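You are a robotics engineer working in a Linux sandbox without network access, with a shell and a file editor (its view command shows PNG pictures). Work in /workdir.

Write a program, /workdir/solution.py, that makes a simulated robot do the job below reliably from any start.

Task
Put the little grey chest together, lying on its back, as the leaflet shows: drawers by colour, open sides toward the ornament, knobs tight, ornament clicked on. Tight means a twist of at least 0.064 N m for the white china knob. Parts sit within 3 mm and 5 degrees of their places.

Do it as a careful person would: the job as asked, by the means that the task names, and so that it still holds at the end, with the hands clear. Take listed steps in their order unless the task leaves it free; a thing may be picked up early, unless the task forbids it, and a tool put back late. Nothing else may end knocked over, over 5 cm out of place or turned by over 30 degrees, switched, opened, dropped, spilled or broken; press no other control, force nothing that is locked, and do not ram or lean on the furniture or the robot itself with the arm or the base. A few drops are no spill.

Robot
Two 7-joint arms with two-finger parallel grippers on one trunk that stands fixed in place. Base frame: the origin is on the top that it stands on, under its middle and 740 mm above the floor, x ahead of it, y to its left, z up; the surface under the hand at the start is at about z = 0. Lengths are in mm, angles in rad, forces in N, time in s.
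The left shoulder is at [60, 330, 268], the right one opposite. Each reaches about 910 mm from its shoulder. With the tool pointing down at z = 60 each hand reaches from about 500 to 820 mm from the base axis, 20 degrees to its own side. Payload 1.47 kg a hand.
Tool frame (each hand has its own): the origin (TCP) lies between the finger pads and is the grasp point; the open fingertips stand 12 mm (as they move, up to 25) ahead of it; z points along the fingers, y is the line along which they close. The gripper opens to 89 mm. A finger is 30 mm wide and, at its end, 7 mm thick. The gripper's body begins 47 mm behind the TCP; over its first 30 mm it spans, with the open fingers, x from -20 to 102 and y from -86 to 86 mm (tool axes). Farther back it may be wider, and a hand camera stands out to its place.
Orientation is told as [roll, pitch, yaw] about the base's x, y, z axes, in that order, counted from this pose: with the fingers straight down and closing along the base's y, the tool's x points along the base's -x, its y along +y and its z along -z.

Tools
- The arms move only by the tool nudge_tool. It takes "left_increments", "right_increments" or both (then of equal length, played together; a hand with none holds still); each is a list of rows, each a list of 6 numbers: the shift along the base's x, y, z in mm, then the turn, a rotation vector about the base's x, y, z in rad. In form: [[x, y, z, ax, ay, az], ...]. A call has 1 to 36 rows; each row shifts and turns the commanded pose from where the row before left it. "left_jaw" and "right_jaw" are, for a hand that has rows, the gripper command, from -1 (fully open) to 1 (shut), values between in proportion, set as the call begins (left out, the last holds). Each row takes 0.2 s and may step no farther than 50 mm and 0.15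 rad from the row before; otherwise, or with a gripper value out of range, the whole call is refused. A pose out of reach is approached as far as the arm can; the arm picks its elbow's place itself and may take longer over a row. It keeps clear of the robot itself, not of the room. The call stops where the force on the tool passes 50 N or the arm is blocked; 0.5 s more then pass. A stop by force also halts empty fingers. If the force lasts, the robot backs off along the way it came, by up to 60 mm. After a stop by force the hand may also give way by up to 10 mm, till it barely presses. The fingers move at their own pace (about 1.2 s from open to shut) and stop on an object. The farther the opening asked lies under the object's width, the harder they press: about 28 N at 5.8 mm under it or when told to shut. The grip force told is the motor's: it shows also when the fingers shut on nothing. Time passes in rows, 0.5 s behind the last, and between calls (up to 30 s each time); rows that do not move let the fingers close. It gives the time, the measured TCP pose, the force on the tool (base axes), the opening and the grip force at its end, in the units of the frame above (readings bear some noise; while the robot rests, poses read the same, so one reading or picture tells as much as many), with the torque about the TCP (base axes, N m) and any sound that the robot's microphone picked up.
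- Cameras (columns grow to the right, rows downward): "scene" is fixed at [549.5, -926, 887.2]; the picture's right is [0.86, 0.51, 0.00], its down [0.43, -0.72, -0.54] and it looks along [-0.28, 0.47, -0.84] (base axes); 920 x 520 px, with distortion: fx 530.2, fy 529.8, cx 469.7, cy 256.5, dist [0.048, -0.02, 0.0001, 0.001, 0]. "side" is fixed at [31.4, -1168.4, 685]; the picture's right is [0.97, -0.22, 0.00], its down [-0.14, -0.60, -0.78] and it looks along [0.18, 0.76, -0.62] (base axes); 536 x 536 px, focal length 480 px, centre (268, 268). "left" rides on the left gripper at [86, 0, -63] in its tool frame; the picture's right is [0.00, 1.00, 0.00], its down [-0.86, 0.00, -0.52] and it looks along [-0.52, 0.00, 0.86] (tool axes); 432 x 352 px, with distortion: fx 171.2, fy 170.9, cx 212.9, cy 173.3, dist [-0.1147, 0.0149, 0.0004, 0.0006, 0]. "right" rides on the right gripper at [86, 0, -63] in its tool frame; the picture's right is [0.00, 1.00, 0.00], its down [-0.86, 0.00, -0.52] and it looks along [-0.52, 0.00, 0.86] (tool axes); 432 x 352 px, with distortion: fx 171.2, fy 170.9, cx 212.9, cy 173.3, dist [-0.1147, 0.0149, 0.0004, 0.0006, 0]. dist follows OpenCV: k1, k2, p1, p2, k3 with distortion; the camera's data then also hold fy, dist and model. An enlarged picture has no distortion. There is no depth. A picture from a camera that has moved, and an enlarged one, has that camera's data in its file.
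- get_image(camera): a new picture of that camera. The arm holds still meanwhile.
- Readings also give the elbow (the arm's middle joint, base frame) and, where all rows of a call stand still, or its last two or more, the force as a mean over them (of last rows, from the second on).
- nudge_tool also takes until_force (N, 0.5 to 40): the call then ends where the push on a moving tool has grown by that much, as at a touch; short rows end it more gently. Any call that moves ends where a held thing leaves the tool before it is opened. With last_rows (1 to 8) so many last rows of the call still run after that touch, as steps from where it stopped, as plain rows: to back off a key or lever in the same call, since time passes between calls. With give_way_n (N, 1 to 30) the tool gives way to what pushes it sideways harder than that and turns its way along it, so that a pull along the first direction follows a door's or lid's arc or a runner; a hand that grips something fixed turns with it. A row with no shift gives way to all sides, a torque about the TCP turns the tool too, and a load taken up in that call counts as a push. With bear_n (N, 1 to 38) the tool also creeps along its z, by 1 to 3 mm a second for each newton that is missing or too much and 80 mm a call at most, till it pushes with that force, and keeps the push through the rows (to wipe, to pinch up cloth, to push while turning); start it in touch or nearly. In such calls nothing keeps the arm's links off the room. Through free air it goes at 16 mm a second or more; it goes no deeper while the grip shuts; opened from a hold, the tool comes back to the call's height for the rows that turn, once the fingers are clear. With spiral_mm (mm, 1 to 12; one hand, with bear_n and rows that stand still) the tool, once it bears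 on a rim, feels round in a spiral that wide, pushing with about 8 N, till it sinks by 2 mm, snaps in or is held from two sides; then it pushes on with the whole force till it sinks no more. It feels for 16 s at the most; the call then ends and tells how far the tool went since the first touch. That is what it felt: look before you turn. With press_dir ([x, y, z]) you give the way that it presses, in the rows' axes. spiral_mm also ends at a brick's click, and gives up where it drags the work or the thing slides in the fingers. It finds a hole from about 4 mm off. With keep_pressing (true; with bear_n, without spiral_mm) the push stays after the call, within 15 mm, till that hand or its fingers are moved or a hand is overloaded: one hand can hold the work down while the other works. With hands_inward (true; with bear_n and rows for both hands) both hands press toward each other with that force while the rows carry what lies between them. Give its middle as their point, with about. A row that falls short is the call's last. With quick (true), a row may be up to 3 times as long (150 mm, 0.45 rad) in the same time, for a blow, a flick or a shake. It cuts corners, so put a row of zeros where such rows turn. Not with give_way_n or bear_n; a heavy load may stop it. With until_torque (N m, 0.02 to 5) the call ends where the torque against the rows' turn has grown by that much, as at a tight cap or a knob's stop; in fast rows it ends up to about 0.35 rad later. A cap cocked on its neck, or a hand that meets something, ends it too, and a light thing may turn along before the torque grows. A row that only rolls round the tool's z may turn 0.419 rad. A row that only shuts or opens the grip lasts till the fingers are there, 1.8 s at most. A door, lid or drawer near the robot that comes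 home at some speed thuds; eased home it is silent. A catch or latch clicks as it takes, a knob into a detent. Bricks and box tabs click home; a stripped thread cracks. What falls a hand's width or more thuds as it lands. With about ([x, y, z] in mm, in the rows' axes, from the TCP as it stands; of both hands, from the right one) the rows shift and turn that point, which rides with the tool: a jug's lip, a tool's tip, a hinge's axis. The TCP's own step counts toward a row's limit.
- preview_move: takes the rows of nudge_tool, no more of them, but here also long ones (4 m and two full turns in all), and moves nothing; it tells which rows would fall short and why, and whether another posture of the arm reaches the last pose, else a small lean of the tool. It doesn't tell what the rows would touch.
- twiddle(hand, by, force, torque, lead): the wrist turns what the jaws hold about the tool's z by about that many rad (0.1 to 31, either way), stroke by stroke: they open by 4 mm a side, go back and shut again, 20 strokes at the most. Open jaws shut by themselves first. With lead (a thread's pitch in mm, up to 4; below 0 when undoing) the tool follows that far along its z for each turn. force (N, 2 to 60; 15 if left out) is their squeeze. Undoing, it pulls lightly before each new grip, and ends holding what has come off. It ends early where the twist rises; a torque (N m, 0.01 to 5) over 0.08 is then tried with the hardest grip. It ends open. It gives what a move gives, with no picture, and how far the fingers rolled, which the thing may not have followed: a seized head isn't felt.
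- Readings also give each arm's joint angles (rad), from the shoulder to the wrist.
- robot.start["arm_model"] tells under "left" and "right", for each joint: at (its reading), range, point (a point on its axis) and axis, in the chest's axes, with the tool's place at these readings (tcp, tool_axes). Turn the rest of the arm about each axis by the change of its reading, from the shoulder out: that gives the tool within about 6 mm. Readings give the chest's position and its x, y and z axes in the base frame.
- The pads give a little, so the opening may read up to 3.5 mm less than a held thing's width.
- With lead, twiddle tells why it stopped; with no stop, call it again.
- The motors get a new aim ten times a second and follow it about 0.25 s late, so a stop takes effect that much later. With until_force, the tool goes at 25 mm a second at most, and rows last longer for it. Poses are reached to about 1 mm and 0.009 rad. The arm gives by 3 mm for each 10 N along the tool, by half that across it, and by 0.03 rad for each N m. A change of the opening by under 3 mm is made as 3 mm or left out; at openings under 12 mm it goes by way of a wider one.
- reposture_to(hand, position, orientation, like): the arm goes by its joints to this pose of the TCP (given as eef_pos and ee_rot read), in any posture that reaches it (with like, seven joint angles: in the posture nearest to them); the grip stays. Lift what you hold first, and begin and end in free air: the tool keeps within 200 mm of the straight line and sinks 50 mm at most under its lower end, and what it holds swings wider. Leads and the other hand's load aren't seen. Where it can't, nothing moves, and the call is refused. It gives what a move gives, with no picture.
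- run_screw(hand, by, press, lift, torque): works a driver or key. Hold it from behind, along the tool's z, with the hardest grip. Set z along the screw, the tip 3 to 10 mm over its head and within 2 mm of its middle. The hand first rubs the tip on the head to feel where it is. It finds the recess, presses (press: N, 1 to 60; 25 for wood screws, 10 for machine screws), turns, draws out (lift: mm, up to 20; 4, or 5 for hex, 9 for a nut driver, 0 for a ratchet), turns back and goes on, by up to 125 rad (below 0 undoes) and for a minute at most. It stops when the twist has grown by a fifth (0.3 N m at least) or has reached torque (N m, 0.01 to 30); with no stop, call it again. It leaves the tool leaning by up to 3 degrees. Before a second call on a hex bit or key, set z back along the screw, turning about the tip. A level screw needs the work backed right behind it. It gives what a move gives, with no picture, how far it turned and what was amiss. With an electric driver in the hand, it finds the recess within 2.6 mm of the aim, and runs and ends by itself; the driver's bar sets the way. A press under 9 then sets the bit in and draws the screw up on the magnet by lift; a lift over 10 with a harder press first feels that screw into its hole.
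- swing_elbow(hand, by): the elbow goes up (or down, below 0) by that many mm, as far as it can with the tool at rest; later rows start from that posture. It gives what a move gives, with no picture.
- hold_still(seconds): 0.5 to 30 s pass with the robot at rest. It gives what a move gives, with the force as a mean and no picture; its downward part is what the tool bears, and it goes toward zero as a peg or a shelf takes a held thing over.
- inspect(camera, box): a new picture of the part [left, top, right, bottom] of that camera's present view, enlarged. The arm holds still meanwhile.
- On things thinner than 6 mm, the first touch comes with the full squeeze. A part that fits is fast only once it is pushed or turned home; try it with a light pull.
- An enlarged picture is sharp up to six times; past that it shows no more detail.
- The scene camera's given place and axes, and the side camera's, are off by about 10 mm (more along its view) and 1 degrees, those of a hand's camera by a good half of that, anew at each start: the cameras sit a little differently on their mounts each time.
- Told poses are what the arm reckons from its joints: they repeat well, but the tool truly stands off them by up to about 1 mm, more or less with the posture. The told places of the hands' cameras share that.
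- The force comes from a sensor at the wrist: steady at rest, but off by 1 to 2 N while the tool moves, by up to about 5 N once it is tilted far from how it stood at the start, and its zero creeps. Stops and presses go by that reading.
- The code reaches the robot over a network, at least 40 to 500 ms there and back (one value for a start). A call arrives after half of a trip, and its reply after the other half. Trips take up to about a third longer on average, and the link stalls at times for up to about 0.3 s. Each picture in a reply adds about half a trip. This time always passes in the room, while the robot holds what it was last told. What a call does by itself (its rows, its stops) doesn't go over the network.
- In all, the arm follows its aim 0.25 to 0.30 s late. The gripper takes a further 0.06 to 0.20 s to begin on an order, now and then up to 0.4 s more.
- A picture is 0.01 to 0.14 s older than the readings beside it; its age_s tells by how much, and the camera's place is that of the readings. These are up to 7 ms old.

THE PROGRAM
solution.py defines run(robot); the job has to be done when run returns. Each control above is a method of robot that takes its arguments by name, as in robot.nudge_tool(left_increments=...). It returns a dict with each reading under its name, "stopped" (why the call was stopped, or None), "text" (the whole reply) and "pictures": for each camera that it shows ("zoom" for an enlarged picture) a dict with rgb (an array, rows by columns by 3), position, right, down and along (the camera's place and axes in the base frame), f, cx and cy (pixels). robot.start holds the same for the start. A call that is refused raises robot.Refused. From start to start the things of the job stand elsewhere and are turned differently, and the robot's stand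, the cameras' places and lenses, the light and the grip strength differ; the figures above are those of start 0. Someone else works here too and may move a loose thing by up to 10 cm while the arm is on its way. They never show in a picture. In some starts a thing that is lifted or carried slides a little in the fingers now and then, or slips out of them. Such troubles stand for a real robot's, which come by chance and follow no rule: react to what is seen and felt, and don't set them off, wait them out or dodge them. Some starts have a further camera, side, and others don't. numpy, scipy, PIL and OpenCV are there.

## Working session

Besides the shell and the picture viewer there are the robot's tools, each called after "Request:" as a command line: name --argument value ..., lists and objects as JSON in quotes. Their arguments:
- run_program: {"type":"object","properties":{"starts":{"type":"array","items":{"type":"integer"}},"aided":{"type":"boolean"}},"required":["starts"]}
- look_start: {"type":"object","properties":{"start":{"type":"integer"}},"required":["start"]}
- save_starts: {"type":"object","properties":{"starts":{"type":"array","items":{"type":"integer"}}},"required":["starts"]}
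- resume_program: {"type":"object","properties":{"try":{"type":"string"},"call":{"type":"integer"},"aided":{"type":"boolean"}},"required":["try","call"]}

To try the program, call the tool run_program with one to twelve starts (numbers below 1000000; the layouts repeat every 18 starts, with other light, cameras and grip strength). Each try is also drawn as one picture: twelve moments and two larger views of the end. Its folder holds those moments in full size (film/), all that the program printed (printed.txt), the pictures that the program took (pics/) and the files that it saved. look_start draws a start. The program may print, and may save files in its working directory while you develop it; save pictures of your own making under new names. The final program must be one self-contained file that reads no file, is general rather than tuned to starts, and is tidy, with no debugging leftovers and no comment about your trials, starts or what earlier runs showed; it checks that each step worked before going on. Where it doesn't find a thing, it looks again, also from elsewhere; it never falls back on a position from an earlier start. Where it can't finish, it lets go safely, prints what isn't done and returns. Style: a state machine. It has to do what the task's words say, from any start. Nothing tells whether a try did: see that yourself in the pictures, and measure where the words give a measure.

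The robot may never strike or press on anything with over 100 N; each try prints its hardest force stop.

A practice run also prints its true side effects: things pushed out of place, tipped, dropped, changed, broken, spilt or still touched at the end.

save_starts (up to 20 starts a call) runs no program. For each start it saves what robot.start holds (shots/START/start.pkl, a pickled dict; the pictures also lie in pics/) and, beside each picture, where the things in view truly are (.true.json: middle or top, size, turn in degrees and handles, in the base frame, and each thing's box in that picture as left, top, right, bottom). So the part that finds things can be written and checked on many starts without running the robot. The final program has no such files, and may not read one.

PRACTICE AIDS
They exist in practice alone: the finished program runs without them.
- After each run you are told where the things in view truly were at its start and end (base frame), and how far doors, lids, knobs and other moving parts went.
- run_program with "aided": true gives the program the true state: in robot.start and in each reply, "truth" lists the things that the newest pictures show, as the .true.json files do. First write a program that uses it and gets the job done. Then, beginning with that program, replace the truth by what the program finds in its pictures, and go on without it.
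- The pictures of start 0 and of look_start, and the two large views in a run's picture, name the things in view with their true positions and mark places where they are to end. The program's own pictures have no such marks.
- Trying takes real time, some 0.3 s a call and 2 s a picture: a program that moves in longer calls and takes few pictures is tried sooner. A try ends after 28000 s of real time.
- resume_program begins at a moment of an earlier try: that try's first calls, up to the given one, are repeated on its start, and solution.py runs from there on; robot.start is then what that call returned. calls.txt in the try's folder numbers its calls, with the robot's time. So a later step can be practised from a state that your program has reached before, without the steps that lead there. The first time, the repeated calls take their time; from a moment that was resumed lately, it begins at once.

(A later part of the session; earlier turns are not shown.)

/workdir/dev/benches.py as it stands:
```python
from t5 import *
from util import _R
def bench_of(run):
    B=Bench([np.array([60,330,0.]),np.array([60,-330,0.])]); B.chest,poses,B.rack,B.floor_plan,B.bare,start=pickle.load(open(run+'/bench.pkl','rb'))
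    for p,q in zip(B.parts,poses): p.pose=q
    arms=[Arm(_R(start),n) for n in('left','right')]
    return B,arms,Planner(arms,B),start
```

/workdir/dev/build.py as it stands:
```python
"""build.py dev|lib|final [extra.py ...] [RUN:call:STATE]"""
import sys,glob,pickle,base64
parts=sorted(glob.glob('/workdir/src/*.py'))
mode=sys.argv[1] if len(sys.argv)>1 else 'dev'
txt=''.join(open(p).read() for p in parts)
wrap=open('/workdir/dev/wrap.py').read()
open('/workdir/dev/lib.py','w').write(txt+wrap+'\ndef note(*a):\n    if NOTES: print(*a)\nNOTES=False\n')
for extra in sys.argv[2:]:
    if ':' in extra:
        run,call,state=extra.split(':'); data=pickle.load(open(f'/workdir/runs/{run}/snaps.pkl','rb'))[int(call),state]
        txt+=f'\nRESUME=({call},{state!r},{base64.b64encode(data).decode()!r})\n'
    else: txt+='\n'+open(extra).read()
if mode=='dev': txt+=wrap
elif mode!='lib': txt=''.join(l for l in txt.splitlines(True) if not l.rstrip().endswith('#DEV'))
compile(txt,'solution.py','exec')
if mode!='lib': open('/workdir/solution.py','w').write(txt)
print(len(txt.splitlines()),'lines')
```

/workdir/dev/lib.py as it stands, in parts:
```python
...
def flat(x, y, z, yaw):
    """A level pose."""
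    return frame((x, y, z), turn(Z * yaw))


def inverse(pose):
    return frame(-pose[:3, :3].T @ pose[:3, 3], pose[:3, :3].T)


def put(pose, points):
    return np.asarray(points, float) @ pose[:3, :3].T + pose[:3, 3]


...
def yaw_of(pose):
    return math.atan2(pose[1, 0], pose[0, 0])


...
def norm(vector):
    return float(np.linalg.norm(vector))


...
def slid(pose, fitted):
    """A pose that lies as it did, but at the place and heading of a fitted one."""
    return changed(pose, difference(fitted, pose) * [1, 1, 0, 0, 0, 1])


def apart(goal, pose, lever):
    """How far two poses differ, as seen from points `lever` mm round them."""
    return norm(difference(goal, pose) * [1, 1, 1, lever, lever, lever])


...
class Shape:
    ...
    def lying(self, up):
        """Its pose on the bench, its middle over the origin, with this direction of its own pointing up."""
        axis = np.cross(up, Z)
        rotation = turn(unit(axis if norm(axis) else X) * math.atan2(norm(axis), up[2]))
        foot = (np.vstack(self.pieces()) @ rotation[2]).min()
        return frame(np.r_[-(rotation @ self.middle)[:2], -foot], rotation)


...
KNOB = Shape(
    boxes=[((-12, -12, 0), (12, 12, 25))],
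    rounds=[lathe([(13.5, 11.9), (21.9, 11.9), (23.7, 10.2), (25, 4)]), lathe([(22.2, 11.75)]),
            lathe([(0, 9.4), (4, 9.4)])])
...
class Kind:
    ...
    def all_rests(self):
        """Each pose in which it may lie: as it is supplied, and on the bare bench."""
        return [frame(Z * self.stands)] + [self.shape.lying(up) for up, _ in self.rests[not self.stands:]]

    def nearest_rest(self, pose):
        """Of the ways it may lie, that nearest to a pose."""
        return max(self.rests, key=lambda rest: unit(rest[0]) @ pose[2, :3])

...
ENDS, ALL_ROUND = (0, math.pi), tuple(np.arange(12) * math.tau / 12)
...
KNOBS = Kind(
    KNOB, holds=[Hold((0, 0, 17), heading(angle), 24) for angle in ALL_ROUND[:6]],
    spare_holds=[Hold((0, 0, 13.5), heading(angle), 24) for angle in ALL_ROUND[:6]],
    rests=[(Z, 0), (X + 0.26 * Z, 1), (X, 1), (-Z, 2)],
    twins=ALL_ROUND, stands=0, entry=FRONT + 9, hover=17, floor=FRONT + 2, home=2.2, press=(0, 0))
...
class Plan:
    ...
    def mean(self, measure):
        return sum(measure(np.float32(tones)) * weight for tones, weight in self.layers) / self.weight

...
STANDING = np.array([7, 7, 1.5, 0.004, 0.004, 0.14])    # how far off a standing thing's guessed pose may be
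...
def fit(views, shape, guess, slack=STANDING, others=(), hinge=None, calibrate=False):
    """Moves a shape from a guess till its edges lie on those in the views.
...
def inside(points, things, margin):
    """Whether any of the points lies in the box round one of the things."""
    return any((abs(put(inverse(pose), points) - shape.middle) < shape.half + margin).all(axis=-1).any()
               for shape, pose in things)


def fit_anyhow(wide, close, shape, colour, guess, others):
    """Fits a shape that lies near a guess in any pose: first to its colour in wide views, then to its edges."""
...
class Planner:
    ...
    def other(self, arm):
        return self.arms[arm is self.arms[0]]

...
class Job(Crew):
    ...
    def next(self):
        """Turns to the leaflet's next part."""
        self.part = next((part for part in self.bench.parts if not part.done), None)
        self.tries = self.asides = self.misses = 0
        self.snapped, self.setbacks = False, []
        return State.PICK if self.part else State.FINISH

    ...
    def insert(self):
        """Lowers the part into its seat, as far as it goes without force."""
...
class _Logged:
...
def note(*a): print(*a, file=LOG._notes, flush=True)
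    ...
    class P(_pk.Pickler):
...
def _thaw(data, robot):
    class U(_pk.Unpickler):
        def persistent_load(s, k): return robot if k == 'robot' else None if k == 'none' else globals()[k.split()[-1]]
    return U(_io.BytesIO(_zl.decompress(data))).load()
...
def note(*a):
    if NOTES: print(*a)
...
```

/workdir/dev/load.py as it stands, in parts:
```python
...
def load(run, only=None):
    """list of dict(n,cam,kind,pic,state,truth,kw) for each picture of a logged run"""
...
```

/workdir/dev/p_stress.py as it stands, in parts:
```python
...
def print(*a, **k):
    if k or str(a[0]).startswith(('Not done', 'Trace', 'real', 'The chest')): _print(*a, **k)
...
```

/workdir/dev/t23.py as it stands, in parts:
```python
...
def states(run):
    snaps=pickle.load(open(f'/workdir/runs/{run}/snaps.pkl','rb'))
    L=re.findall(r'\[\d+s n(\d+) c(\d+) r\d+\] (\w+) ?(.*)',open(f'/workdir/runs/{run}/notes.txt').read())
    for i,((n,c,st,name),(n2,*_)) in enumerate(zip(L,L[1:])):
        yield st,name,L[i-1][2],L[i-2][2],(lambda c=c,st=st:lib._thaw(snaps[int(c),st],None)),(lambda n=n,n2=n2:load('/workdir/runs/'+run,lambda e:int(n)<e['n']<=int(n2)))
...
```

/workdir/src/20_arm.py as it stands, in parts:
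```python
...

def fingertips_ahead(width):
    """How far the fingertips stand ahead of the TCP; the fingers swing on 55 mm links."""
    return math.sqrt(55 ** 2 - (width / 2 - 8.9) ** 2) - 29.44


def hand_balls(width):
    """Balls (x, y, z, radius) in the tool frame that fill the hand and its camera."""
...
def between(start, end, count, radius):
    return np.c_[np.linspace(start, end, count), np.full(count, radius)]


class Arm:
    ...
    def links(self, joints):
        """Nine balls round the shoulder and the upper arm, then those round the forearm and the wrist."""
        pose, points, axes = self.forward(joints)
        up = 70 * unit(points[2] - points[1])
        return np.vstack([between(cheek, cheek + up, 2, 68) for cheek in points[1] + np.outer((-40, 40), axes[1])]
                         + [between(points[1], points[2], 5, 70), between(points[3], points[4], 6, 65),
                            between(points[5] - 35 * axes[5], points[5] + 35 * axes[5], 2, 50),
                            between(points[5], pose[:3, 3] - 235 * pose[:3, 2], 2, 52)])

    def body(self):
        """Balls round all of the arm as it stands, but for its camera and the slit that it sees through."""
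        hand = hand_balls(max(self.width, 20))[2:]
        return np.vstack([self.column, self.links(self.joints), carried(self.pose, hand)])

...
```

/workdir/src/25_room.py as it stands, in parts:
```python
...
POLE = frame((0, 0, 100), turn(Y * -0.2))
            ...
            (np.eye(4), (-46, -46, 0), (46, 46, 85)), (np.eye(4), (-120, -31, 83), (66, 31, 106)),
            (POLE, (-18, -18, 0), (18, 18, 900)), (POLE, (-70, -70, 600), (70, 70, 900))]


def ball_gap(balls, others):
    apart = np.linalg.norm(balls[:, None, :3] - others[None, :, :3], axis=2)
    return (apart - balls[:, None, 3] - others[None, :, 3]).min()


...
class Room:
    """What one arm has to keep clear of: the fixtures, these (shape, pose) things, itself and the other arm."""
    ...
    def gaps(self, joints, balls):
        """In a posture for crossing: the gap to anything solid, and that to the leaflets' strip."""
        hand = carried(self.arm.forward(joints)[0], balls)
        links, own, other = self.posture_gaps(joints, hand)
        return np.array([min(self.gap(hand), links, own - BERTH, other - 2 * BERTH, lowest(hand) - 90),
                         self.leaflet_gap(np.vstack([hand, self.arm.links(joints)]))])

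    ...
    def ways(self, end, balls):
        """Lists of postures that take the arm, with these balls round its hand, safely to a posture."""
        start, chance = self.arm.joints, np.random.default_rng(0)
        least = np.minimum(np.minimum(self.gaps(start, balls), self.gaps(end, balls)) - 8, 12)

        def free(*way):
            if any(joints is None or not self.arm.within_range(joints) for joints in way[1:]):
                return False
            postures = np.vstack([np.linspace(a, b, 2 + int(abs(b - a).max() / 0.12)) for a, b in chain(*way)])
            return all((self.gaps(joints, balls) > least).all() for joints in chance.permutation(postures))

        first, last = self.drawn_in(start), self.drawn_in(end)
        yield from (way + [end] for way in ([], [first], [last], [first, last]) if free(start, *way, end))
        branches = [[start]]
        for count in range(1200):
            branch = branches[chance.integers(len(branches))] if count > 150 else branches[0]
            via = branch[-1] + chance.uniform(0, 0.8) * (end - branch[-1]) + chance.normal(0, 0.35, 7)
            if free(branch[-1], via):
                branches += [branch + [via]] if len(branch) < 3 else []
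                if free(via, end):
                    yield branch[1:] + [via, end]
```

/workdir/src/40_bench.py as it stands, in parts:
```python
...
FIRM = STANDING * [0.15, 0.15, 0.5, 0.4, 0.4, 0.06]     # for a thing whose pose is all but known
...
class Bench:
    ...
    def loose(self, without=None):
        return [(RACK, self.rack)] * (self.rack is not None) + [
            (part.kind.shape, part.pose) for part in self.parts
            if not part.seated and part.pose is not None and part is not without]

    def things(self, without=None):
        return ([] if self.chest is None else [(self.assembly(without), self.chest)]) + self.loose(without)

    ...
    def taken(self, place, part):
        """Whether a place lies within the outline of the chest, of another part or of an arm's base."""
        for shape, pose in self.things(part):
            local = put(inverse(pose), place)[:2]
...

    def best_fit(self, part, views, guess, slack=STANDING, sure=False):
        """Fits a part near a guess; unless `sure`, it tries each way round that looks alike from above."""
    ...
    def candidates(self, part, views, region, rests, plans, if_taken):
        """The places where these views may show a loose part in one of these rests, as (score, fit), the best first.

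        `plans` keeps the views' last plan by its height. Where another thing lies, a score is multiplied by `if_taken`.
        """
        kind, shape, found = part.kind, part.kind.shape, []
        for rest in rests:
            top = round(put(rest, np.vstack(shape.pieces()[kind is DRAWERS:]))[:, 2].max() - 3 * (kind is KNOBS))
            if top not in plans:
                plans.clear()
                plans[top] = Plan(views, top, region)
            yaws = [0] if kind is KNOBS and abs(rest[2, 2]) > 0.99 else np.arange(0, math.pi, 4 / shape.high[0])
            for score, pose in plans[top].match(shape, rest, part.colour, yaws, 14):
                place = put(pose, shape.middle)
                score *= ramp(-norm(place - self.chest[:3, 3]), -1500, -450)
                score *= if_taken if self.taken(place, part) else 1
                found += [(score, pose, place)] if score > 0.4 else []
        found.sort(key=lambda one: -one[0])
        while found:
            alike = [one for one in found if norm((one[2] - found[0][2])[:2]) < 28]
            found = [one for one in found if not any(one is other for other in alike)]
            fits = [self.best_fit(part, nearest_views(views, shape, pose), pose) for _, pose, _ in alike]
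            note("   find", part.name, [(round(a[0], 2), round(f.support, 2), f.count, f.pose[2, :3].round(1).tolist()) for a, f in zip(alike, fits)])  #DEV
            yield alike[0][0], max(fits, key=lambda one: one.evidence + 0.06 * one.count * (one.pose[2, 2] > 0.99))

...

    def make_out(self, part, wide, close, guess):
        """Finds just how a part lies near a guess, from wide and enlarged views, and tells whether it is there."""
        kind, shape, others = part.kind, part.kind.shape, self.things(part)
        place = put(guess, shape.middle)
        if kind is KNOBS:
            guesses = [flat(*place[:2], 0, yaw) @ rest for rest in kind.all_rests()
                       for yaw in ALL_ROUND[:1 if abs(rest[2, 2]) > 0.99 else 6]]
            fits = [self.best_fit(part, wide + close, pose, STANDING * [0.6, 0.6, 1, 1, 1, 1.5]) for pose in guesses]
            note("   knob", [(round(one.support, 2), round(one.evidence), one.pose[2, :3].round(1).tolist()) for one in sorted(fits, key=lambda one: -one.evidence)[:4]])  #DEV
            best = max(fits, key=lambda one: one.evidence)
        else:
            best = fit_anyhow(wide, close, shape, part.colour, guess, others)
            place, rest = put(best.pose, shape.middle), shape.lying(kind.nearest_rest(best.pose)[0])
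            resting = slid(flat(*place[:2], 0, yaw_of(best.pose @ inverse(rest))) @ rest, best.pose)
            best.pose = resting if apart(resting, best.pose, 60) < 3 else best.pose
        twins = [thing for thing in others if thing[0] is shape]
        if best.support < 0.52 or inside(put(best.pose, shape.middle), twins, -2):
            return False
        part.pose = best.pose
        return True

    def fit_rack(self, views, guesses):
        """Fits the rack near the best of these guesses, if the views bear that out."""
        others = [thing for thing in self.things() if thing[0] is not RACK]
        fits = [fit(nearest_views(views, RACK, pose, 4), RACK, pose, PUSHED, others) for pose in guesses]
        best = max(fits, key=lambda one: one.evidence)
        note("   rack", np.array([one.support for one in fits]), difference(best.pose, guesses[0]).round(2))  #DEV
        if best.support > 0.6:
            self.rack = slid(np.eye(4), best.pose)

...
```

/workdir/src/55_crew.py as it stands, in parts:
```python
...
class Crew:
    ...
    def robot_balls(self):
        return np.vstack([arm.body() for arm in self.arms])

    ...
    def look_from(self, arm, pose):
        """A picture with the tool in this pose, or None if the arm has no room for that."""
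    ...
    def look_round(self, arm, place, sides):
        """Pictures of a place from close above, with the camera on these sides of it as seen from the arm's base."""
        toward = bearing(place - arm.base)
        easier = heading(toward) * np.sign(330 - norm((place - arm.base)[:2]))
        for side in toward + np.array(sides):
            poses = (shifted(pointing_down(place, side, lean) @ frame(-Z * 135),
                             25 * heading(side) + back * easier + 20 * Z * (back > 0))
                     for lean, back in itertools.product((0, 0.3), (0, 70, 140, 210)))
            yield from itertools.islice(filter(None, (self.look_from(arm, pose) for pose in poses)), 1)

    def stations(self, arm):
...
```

```bash
cd /workdir && cat > /tmp/e.py <<'EOF'
import sys; sys.path.insert(0,'/workdir')
from dev.ed import *
sub('20_arm.py',
'''        """Nine balls round the shoulder and the upper arm, then those round the forearm and the wrist."""''',
'''        """Nine balls round the shoulder and the upper arm, then those round the elbow, the forearm and the wrist."""''',
'''                         + [between(points[1], points[2], 5, 70), between(points[3], points[4], 6, 65),
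''','''                         + [between(points[1], points[2], 5, 70),
                            between(points[3] - 50 * axes[3], points[3] + 85 * axes[3], 2, 60),
                            between(points[3], points[4], 6, 65),
''',
'''def fingertips_ahead(width):''','''CAMERA = (86, 0, -63)       # in the tool frame


def fingertips_ahead(width):''')
sub('25_room.py',
'''            (POLE, (-18, -18, 0), (18, 18, 900)), (POLE, (-70, -70, 600), (70, 70, 900))]
''','''            (POLE, (-18, -18, 0), (18, 18, 900)), (POLE, (-70, -70, 600), (70, 70, 900))]
# Balls that fill the mast where it may stand in a camera's view.
MAST = np.vstack([between(25 * Z, 60 * Z, 2, 48), between((-105, 0, 95), (50, 0, 95), 7, 30),
                  between(100 * Z, put(POLE, 400 * Z), 18, 18)])
''',
'''        start, chance = self.arm.joints, np.random.default_rng(0)
''','''        start, chance = self.arm.joints, np.random.default_rng()
''')
sub('55_crew.py',
'''        return np.vstack([arm.body() for arm in self.arms])''','''        return np.vstack([MAST] + [arm.body() for arm in self.arms])''',
'''            yield from itertools.islice(filter(None, (self.look_from(arm, pose) for pose in poses)), 1)
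''','''            clear = (pose for pose in poses if ball_gap(between(put(pose, CAMERA), place, 15, 5), MAST) > 0)
            yield from itertools.islice(filter(None, (self.look_from(arm, pose) for pose in clear)), 1)
''')
between('40_bench.py','    def make_out(self','    def fit_rack(self','''    def within_twin(self, part, pose):
        """Whether a part in this pose would be where another of its shape is known to be."""
        shape = part.kind.shape
        return inside(put(pose, shape.middle), [thing for thing in self.loose(part) if thing[0] is shape], -2)

    def make_out(self, part, wide, close, guess):
        """Finds just how a part lies near a guess, from wide and enlarged views, and tells whether it is there."""
        kind, shape, others = part.kind, part.kind.shape, self.things(part)
        if kind is KNOBS:
            pose = self.fit_knob(part, wide + close, guess)
            found = np.mean([fit([view], shape, pose, FIRM, others).support for view in close or wide]) > 0.6
        else:
            best = fit_anyhow(wide, close, shape, part.colour, guess, others)
            place, rest = put(best.pose, shape.middle), shape.lying(kind.nearest_rest(best.pose)[0])
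            resting = slid(flat(*place[:2], 0, yaw_of(best.pose @ inverse(rest))) @ rest, best.pose)
            pose, found = resting if apart(resting, best.pose, 60) < 3 else best.pose, best.support > 0.52
        if not found or self.within_twin(part, pose):
            return False
        part.pose = pose
        return True

    def fit_knob(self, part, views, pose):
        """Tries a knob in each way that it may lie, round a place that follows the best fit."""
        for _ in range(4):
            place = put(pose, KNOB.middle)
            guesses = [flat(*place[:2], 0, yaw) @ rest for rest in KNOBS.all_rests()
                       for yaw in ALL_ROUND[:1 if abs(rest[2, 2]) > 0.99 else 6]]
            fits = [self.best_fit(part, views, guess, STANDING * [0.6, 0.6, 1, 1, 1, 1.5]) for guess in guesses]
            note("   knob", [(round(one.support, 2), round(one.evidence), one.pose[2, :3].round(1).tolist()) for one in sorted(fits, key=lambda one: -one.evidence)[:4]])  #DEV
            pose = max(fits, key=lambda one: one.evidence).pose
            if norm(put(pose, KNOB.middle) - place) < 2:
                break
        return pose

''')
sub('40_bench.py','''                score *= if_taken if self.taken(place, part) else 1
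''','''                score *= 0 if self.within_twin(part, pose) else if_taken if self.taken(place, part) else 1
''')
EOF
python /tmp/e.py && awk 'length>120 && !/#DEV/' src/*.py; python dev/build.py lib; cd dev; cat > t60.py <<'EOF'
from t23 import *
import time
run='028_start9'
snaps=pickle.load(open(f'/workdir/runs/{run}/snaps.pkl','rb'))
J=lib._thaw(snaps[749,'FIND_PART'],None); b=J['bench']; P=J['planner']; arm,other=J['arms']
room=Room(arm,other,other.joints,b.things(),b.chest); balls=hand_balls(arm.width); print(arm.joints,room.gaps(arm.joints,balls))
for k in range(6):
    t=time.time(); w=next(room.ways(P.parked[arm],balls),None); print(w and len(w),round(time.time()-t,1))
EOF
python t60.py; cat t10.py
```

```text
2221 lines
[ 1.33 -0.38  0.83  2.51 -0.01  0.99 -1.23] [ 19.56 310.56]
4 1.1
4 1.4
None 3.0
4 1.7
3 0.4
None 3.2
from benches import *
from util import _R
for run in [r for r in SURVEYS if not r.endswith("30")][int(sys.argv[1])::2]:
    B,arms,PL,start=bench_of(run); t=time.time()
    s=f'{run[-2:]} ({B.chest[0,3]:.0f},{B.chest[1,3]:.0f}) '
    def ways(arm,a,b,part,held):
        arm.reply=dict(start); arm.reply[arm.name+'_joint angles']=a
        balls=hand_balls(40)
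        if held is not None: balls=np.vstack([balls,np.c_[put(held,part.kind.shape.corners),np.zeros(8)]])
        w=next(PL.room(arm,B.things(part)).ways(b,balls),None)
        return 'X' if w is None else '' if len(w)==1 else 'v'
    at={a:PL.parked[a] for a in arms}
    for p in B.parts:
        for _ in range(2):
            try: e=PL.errand(p)
            except Setback as x: s+=f'[NONE {p.name} {p.pose[:2,3].round()}] '; break
            a=e.pick.arm; w=ways(a,at[a],e.pick.joints,p,None)+ways(a,e.pick.joints,e.place.joints,p,inverse(e.grip)); at={x:PL.parked[x] for x in arms}; at[a]=e.place.joints
            f=lambda r: f'{r.merit:.0f}'+('*' if abs(r.joints[4])>2 else '' if r.joints[4]==0 else "'")
            s+=a.name[0]+f(e.pick)+'/'+f(e.place)+w
            if e.aside is None: s+=' '; break
            s+=f'[{p.pose[0,3]:.0f},{p.pose[1,3]:.0f} l{lean_of(e.pick.goal):.2f}]>'; p.pose=e.aside
        p.seated=True
    print(s,f't{time.time()-t:.0f}',flush=True)
```

```bash
cd /workdir; ls; ls src dev | head -150; wc -l src/*
```

```text
dev
pics
runs
shots
solution.py
src
start0
v
dev:
base.py
benches.py
bound.pkl
build.py
calls.py
col.py
drops.py
dump.py
ed.py
good_022.py
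kin.py
leaf.py
lib.py
load.py
m6.npy
meas.py
mont.py
p1.py
p2.py
p_drop.py
p_stress.py
p_stress2.py
p_up.py
pics.py
probe.py
show.py
slips.py
src_bak1
src_bak2
src_bak3
src_bak4
src_bak5
st.py
stops.py
t10.py
t11.py
t12.py
t13.py
t14.py
t15.py
t16.py
t17.py
t18.py
t19.py
t2.py
t20.py
t21.py
t22.py
t23.py
t24.py
t25.py
t26.py
t27.py
t28.py
t3.py
t30.py
t31.py
t32.py
t33.py
t34.py
t35.py
t36.py
t37.py
t38.py
t39.py
t39f.py
t4.py
t40.py
t41.py
t42.py
t43.py
t44.py
t45.py
t46.py
t47.py
t48.py
t49.py
t5.py
t50.py
t51.py
t52.py
t53.py
t54.py
t55.py
t56.py
t57.py
t58.py
t59.py
t6.py
t60.py
t7.py
t8.py
t9.py
tile.py
tr.py
tries.py
truth0.pkl
util.py
wrap.py

src:
00_head.py
10_geom.py
15_shapes.py
20_arm.py
25_room.py
30_view.py
32_find.py
35_fit.py
37_tumbled.py
40_bench.py
50_plan.py
55_crew.py
60_job.py
    18 src/00_head.py
    94 src/10_geom.py
   196 src/15_shapes.py
   240 src/20_arm.py
   151 src/25_room.py
    57 src/30_view.py
    96 src/32_find.py
   187 src/35_fit.py
    90 src/37_tumbled.py
   189 src/40_bench.py
   220 src/50_plan.py
   133 src/55_crew.py
   550 src/60_job.py
  2221 total
```

```bash
cd /workdir; python dev/build.py lib; cd dev; (timeout 560 python t10.py 0 > /tmp/t10_0.txt 2>&1 &) ; timeout 560 python t10.py 1 > /tmp/t10_1.txt 2>&1; sleep 5; tail -30 /tmp/t10_0.txt /tmp/t10_1.txt
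```

```text
2221 linestail: option used in invalid context -- 3
```

```bash
cd /workdir; cat src/00_head.py src/10_geom.py src/15_shapes.py
```

```text
"""Puts the little grey chest together as its leaflet shows.

Lengths are in mm, angles in rad, forces in N; poses are 4 x 4 matrices in the base frame.
"""

import itertools
import math
import warnings
from contextlib import contextmanager, suppress
from dataclasses import dataclass, field, replace
from enum import Enum, auto

import cv2
import numpy as np
from scipy import ndimage
from scipy.spatial.transform import Rotation

warnings.filterwarnings("ignore", "Gimbal lock")


# ---------------------------------------------------------------- geometry

X, Y, Z = np.eye(3)


def turn(vector):
    """The rotation matrix of a rotation vector."""
    return cv2.Rodrigues(np.asarray(vector, float))[0]


def turn_of(matrix):
    """The rotation vector of a rotation matrix."""
    return Rotation.from_matrix(matrix).as_rotvec()


def frame(place=(0, 0, 0), rotation=None):
    pose = np.eye(4)
    pose[:3, 3] = place
    if rotation is not None:
        pose[:3, :3] = rotation
    return pose


def flat(x, y, z, yaw):
    """A level pose."""
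    return frame((x, y, z), turn(Z * yaw))


def inverse(pose):
    return frame(-pose[:3, :3].T @ pose[:3, 3], pose[:3, :3].T)


def put(pose, points):
    return np.asarray(points, float) @ pose[:3, :3].T + pose[:3, 3]


def shifted(pose, by):
    return frame(pose[:3, 3] + by, pose[:3, :3])


def yaw_of(pose):
    return math.atan2(pose[1, 0], pose[0, 0])


def wrap(angle):
    return (angle + math.pi) % math.tau - math.pi


def norm(vector):
    return float(np.linalg.norm(vector))


def heading(angle):
    return np.array([math.cos(angle), math.sin(angle), 0.0])


def bearing(vector):
    return math.atan2(vector[1], vector[0])


def pointing_down(place, camera_side, lean=0.0):
    """A tool pose; a positive lean tips the hand's body toward its camera's side."""
    return frame(place, turn(Z * camera_side) @ turn(Y * lean) @ np.diag([1.0, -1.0, -1.0]))


def lean_of(pose):
    """How far a tool leans from straight down."""
    return math.acos(np.clip(-pose[2, 2], -1, 1))


def difference(goal, pose):
    """The shift and the turn, in base axes, that take a pose to a goal."""
    return np.r_[goal[:3, 3] - pose[:3, 3], turn_of(goal[:3, :3] @ pose[:3, :3].T)]


def changed(pose, change):
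    """A pose after a shift and a turn in base axes."""
    return frame(pose[:3, 3] + change[:3], turn(change[3:]) @ pose[:3, :3])


def slid(pose, fitted):
    """A pose that lies as it did, but at the place and heading of a fitted one."""
    return changed(pose, difference(fitted, pose) * [1, 1, 0, 0, 0, 1])


def apart(goal, pose, lever):
    """How far two poses differ, as seen from points `lever` mm round them."""
    return norm(difference(goal, pose) * [1, 1, 1, lever, lever, lever])


def unit(vectors):
    return vectors / np.maximum(np.linalg.norm(vectors, axis=-1, keepdims=True), 1e-9)


# ---------------------------------------------------------------- the parts and the leaflet's plan

@dataclass(eq=False)
class Shape:
    """A part's form, with its origin under its middle as it stands in the finished chest."""
    boxes: list                                   # (low, high) corners of its solid pieces
    lines: list = field(default_factory=list)     # the ends of its straight edges
    rounds: list = field(default_factory=list)    # points on its convex, round pieces

    def __post_init__(self):
        self.boxes = np.array(self.boxes, float)
        self.lines = np.array(self.lines, float).reshape(-1, 2, 3)
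        self.low, self.high = self.boxes[:, 0].min(axis=0), self.boxes[:, 1].max(axis=0)
        self.middle, self.half = (self.low + self.high) / 2, (self.high - self.low) / 2
        self.levers = np.hypot(np.roll(self.half, 1), np.roll(self.half, 2))    # its reach round each of its axes
        self.corners = self.surround(0)

    def surround(self, margin):
        """The corners of a box that stands off it by a margin."""
        return np.array(list(itertools.product(*zip(self.low - margin, self.high + margin))))

    def pieces(self):
        """The points that span each of its convex pieces."""
        return self.rounds + [np.array(list(itertools.product(*box.T))) for box in self.boxes if len(self.lines)]

    def balls(self):
        """Balls (x, y, z, radius) that fill the box round it."""
        grid = [np.linspace(low, high, 2 + int((high - low) / 18)) for low, high in zip(self.low, self.high)]
        return np.array([(*point, 8) for point in itertools.product(*grid)])

    def lying(self, up):
        """Its pose on the bench, its middle over the origin, with this direction of its own pointing up."""
        axis = np.cross(up, Z)
        rotation = turn(unit(axis if norm(axis) else X) * math.atan2(norm(axis), up[2]))
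        foot = (np.vstack(self.pieces()) @ rotation[2]).min()
        return frame(np.r_[-(rotation @ self.middle)[:2], -foot], rotation)


def chain(*points):
    return list(zip(points, points[1:]))


def mirrored(lines, axis=0):
    return lines + [np.array(line, float) * (1 - 2 * np.eye(3)[axis]) for line in lines]


def prism(outline, half):
    """The edges of a board with this (x, z) outline, which is mirrored in x."""
    face = chain(*[(x, half, z) for x, z in outline])
    return mirrored(mirrored(face, 1) + [((x, -half, z), (x, half, z)) for x, z in outline if x])


def lathe(profile, x=0.0, y=0.0):
    angles = np.arange(72) * math.tau / 72
    return np.array([(x + radius * math.cos(a), y + radius * math.sin(a), z) for z, radius in profile for a in angles])


RIM, FLOOR, FRONT = 71.0, 5.0, 75.0
PEGS = (32.0, 70.5)
CLEARANCE = 8.0     # between a part and each finger as they come round it
CHEST = Shape(
    boxes=[((-104, -66, 0), (104, 86, FLOOR)), ((-104, -66, 0), (104, -53, RIM)), ((-104, 53, 0), (104, 86, RIM)),
           ((-104, -66, 0), (-93, 86, RIM)), ((93, -66, 0), (104, 86, RIM)), ((-111, 86, 0), (111, 94, 78))],
    lines=mirrored(
        mirrored(chain((0, 53, RIM), (28.5, 53, RIM), (28.5, 53, FLOOR))
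                 + chain((35.5, 53, FLOOR), (35.5, 53, RIM), (93, 53, RIM), (93, 3.5, RIM), (93, 3.5, FLOOR)), 1)
        + chain((0, -66, RIM), (104, -66, RIM), (104, 86, RIM))
        + chain((104, -66, RIM), (104, -66, 0), (104, 86, 0))),
    rounds=[lathe([(RIM, 2.5), (76.6, 2.5), (78, 1.1)], side * PEGS[0], PEGS[1]) for side in (-1, 1)])
LONG_DIVIDER = Shape(
    boxes=[((-95.25, -3, 0), (95.25, 3, 33)), ((-28.5, -3, 0), (28.5, 3, 66)),
           ((-95.25, -3, 0), (-35.5, 3, 66)), ((35.5, -3, 0), (95.25, 3, 66))],
    lines=prism([(0, 0), (95.25, 0), (95.25, 66), (35.5, 66), (35.5, 33), (28.5, 33), (28.5, 66), (0, 66)], 3))
SHORT_DIVIDER = Shape(
    boxes=[((-55.25, -3, 33), (55.25, 3, 66)), ((-55.25, -3, 0), (-3.5, 3, 66)), ((3.5, -3, 0), (55.25, 3, 66))],
    lines=prism([(0, 33), (3.5, 33), (3.5, 0), (55.25, 0), (55.25, 66), (0, 66)], 3))
DRAWER = Shape(
    boxes=[((-28.25, -24.25, 62), (28.25, 24.25, 70)), ((-28.25, -24.25, 0), (28.25, 21.25, 62))],
    lines=mirrored(
        chain((0, -24.25, 70), (28.25, -24.25, 70), (28.25, 24.25, 70), (0, 24.25, 70))
        + chain((28.25, 24.25, 70), (28.25, 24.25, 62), (0, 24.25, 62))
        + chain((28.25, -24.25, 70), (28.25, -24.25, 0), (28.25, 21.25, 0), (0, 21.25, 0))
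        + chain((28.25, 21.25, 0), (28.25, 21.25, 62)) + chain((0, -24.25, 0), (28.25, -24.25, 0))
        + chain((0, 21.25, 4), (24.25, 21.25, 4), (24.25, 21.25, 62))),
    rounds=[lathe([(70, 3), (78, 3), (79, 2)])])
KNOB = Shape(
    boxes=[((-12, -12, 0), (12, 12, 25))],
    rounds=[lathe([(13.5, 11.9), (21.9, 11.9), (23.7, 10.2), (25, 4)]), lathe([(22.2, 11.75)]),
            lathe([(0, 9.4), (4, 9.4)])])
RIDGES = [(-55, -44), (-36, -4), (4, 36), (44, 55)]     # of the rack in which the dividers are supplied
RACK = Shape(
    boxes=[((-50, -55, 0), (50, 55, 8))] + [((-50, a, 0), (50, b, 23.5)) for a, b in RIDGES],
    lines=mirrored([line for a, b, z in [(-55, 55, 0)] + [(*ridge, 23.5) for ridge in RIDGES]
                    for line in chain((0, a, z), (50, a, z), (50, b, z), (0, b, z))]))
ORNAMENT = Shape(
    boxes=[((-50, -11, 0), (50, 11, 11.5))],
    lines=prism([(0, 0), (50, 0), (50, 11.5), (0, 11.5)], 11))

# A colour is its (red over green, blue over green) logarithm, taken against the table's.
COLOURS = {"pink": (0.47, 0.19), "purple": (0.37, 0.53), "blue": (-0.32, 0.53), "teal": (-0.82, 0.04),
           "green": (-0.43, -0.50), "yellow": (0.20, -0.83), "wood": (0.27, -0.40), "gold": (0.22, -0.58)}


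def joined(pieces):
    """One shape made of (shape, pose) pieces that stand square to each other."""
    return Shape(boxes=[np.sort(put(pose, box), axis=0) for shape, pose in pieces for box in shape.boxes],
                 lines=[put(pose, line) for shape, pose in pieces for line in shape.lines])


@dataclass(eq=False)
class Hold:
    """Where the pads pinch a part, the line along which they close, and how far apart they then are."""
    centre: tuple
    across: np.ndarray
    width: float

    @property
    def opening(self):
        return self.width + 2 * CLEARANCE


@dataclass(eq=False)
class Kind:
    """How parts of one kind lie, are held and go into the chest."""
    shape: Shape
    holds: list         # in which it can be put into its seat
    spare_holds: list   # in which it can only be moved about
    rests: list         # the ways it may lie: what points up, and how many quarter turns set it upright
    twins: tuple        # the turns about its z that leave it the same
    stands: float       # the height of its foot before it is first taken
    entry: float        # the height of its foot where it first meets its seat
    hover: float        # the gap above that from which the seat is sighted
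    floor: float        # how low the fingertips may go over the chest
    home: float         # how deep it has to go before it is let go
    press: tuple        # the x on it and the fingers' opening at which its top is pressed and felt

    def all_rests(self):
        """Each pose in which it may lie: as it is supplied, and on the bare bench."""
        return [frame(Z * self.stands)] + [self.shape.lying(up) for up, _ in self.rests[not self.stands:]]

    def nearest_rest(self, pose):
        """Of the ways it may lie, that nearest to a pose."""
        return max(self.rests, key=lambda rest: unit(rest[0]) @ pose[2, :3])

    def nearest_twin(self, pose, other):
        """Of the poses in which a part would look just as in this one, that nearest to another."""
        twins = [turn_of(pose[:3, :3].T @ other[:3, :3])[2]] if len(self.twins) > 2 else self.twins
        return min((pose @ flat(0, 0, 0, twin) for twin in twins), key=lambda twin: apart(twin, other, 100))


ENDS, ALL_ROUND = (0, math.pi), tuple(np.arange(12) * math.tau / 12)
BOARD_RESTS = [(Z, 0), (Y, 1), (-Y, 1)]
LONG_DIVIDERS, SHORT_DIVIDERS = (
    Kind(shape, holds=[Hold((0, 0, 56), Y, 6)],
         spare_holds=[Hold((x, 0, z), *grip) for x in (-far, far) for z, grip in ((33, (Z, 66)), (45, (Y, 6)))],
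         rests=BOARD_RESTS, twins=ENDS, stands=8, entry=RIM, hover=7, floor=RIM + 1.5, home=38, press=(press, 0))
    for shape, far, press in ((LONG_DIVIDER, 70, 0), (SHORT_DIVIDER, 44, 22)))
DRAWERS = Kind(
    DRAWER, holds=[Hold((0, 0, 62), X, 56.5)],
    spare_holds=[Hold((0, 0, 63), Y, 48.5), Hold((0, -2, 20), X, 56.5)],
    rests=[(Z, 0), (X, 1), (-X, 1), (Y, 1), (0.048 * Z - Y, 1), (0.37 * Y - Z, 2), (-0.37 * Y - Z, 2)],
    twins=(0,), stands=0, entry=RIM, hover=9, floor=FRONT + 1.5, home=30, press=(0, 20))
KNOBS = Kind(
    KNOB, holds=[Hold((0, 0, 17), heading(angle), 24) for angle in ALL_ROUND[:6]],
    spare_holds=[Hold((0, 0, 13.5), heading(angle), 24) for angle in ALL_ROUND[:6]],
    rests=[(Z, 0), (X + 0.26 * Z, 1), (X, 1), (-Z, 2)],
    twins=ALL_ROUND, stands=0, entry=FRONT + 9, hover=17, floor=FRONT + 2, home=2.2, press=(0, 0))
ORNAMENTS = Kind(
    ORNAMENT, holds=[Hold((0, 0, 10), Y, 22)],
    spare_holds=[Hold((x, 0, z), *grip) for x in (-33, 33) for z, grip in ((6, (Z, 12)), (10, (Y, 22)))],
    rests=BOARD_RESTS, twins=ENDS, stands=0, entry=78, hover=9, floor=79, home=1.5, press=(0, 0))


@dataclass(eq=False)
class Part:
    name: str
    kind: Kind
    colour: str
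    seat: np.ndarray            # its place in the chest's frame, whose y points to the ornament
    pose: np.ndarray = None     # where it was last seen
    seated: bool = False
    done: bool = False


def leaflet():
    """The parts, in the order of the leaflet's steps."""
    cells = {"green": (64, 28), "yellow": (0, 28), "pink": (-64, 28),
             "purple": (64, -28), "blue": (0, -28), "teal": (-64, -28)}
    return ([Part("long divider", LONG_DIVIDERS, "wood", flat(0, 0, FLOOR, 0))]
            + [Part(f"{side} short divider", SHORT_DIVIDERS, "wood", flat(x, 0, FLOOR, math.pi / 2))
               for side, x in (("right", 32), ("left", -32))]
            + [Part(f"{colour} drawer", DRAWERS, colour, flat(*at, FLOOR, 0)) for colour, at in cells.items()]
            + [Part(f"{colour} drawer's knob", KNOBS, "white", flat(*at, FRONT, 0)) for colour, at in cells.items()]
            + [Part("ornament", ORNAMENTS, "gold", flat(0, PEGS[1], RIM, 0))])
```

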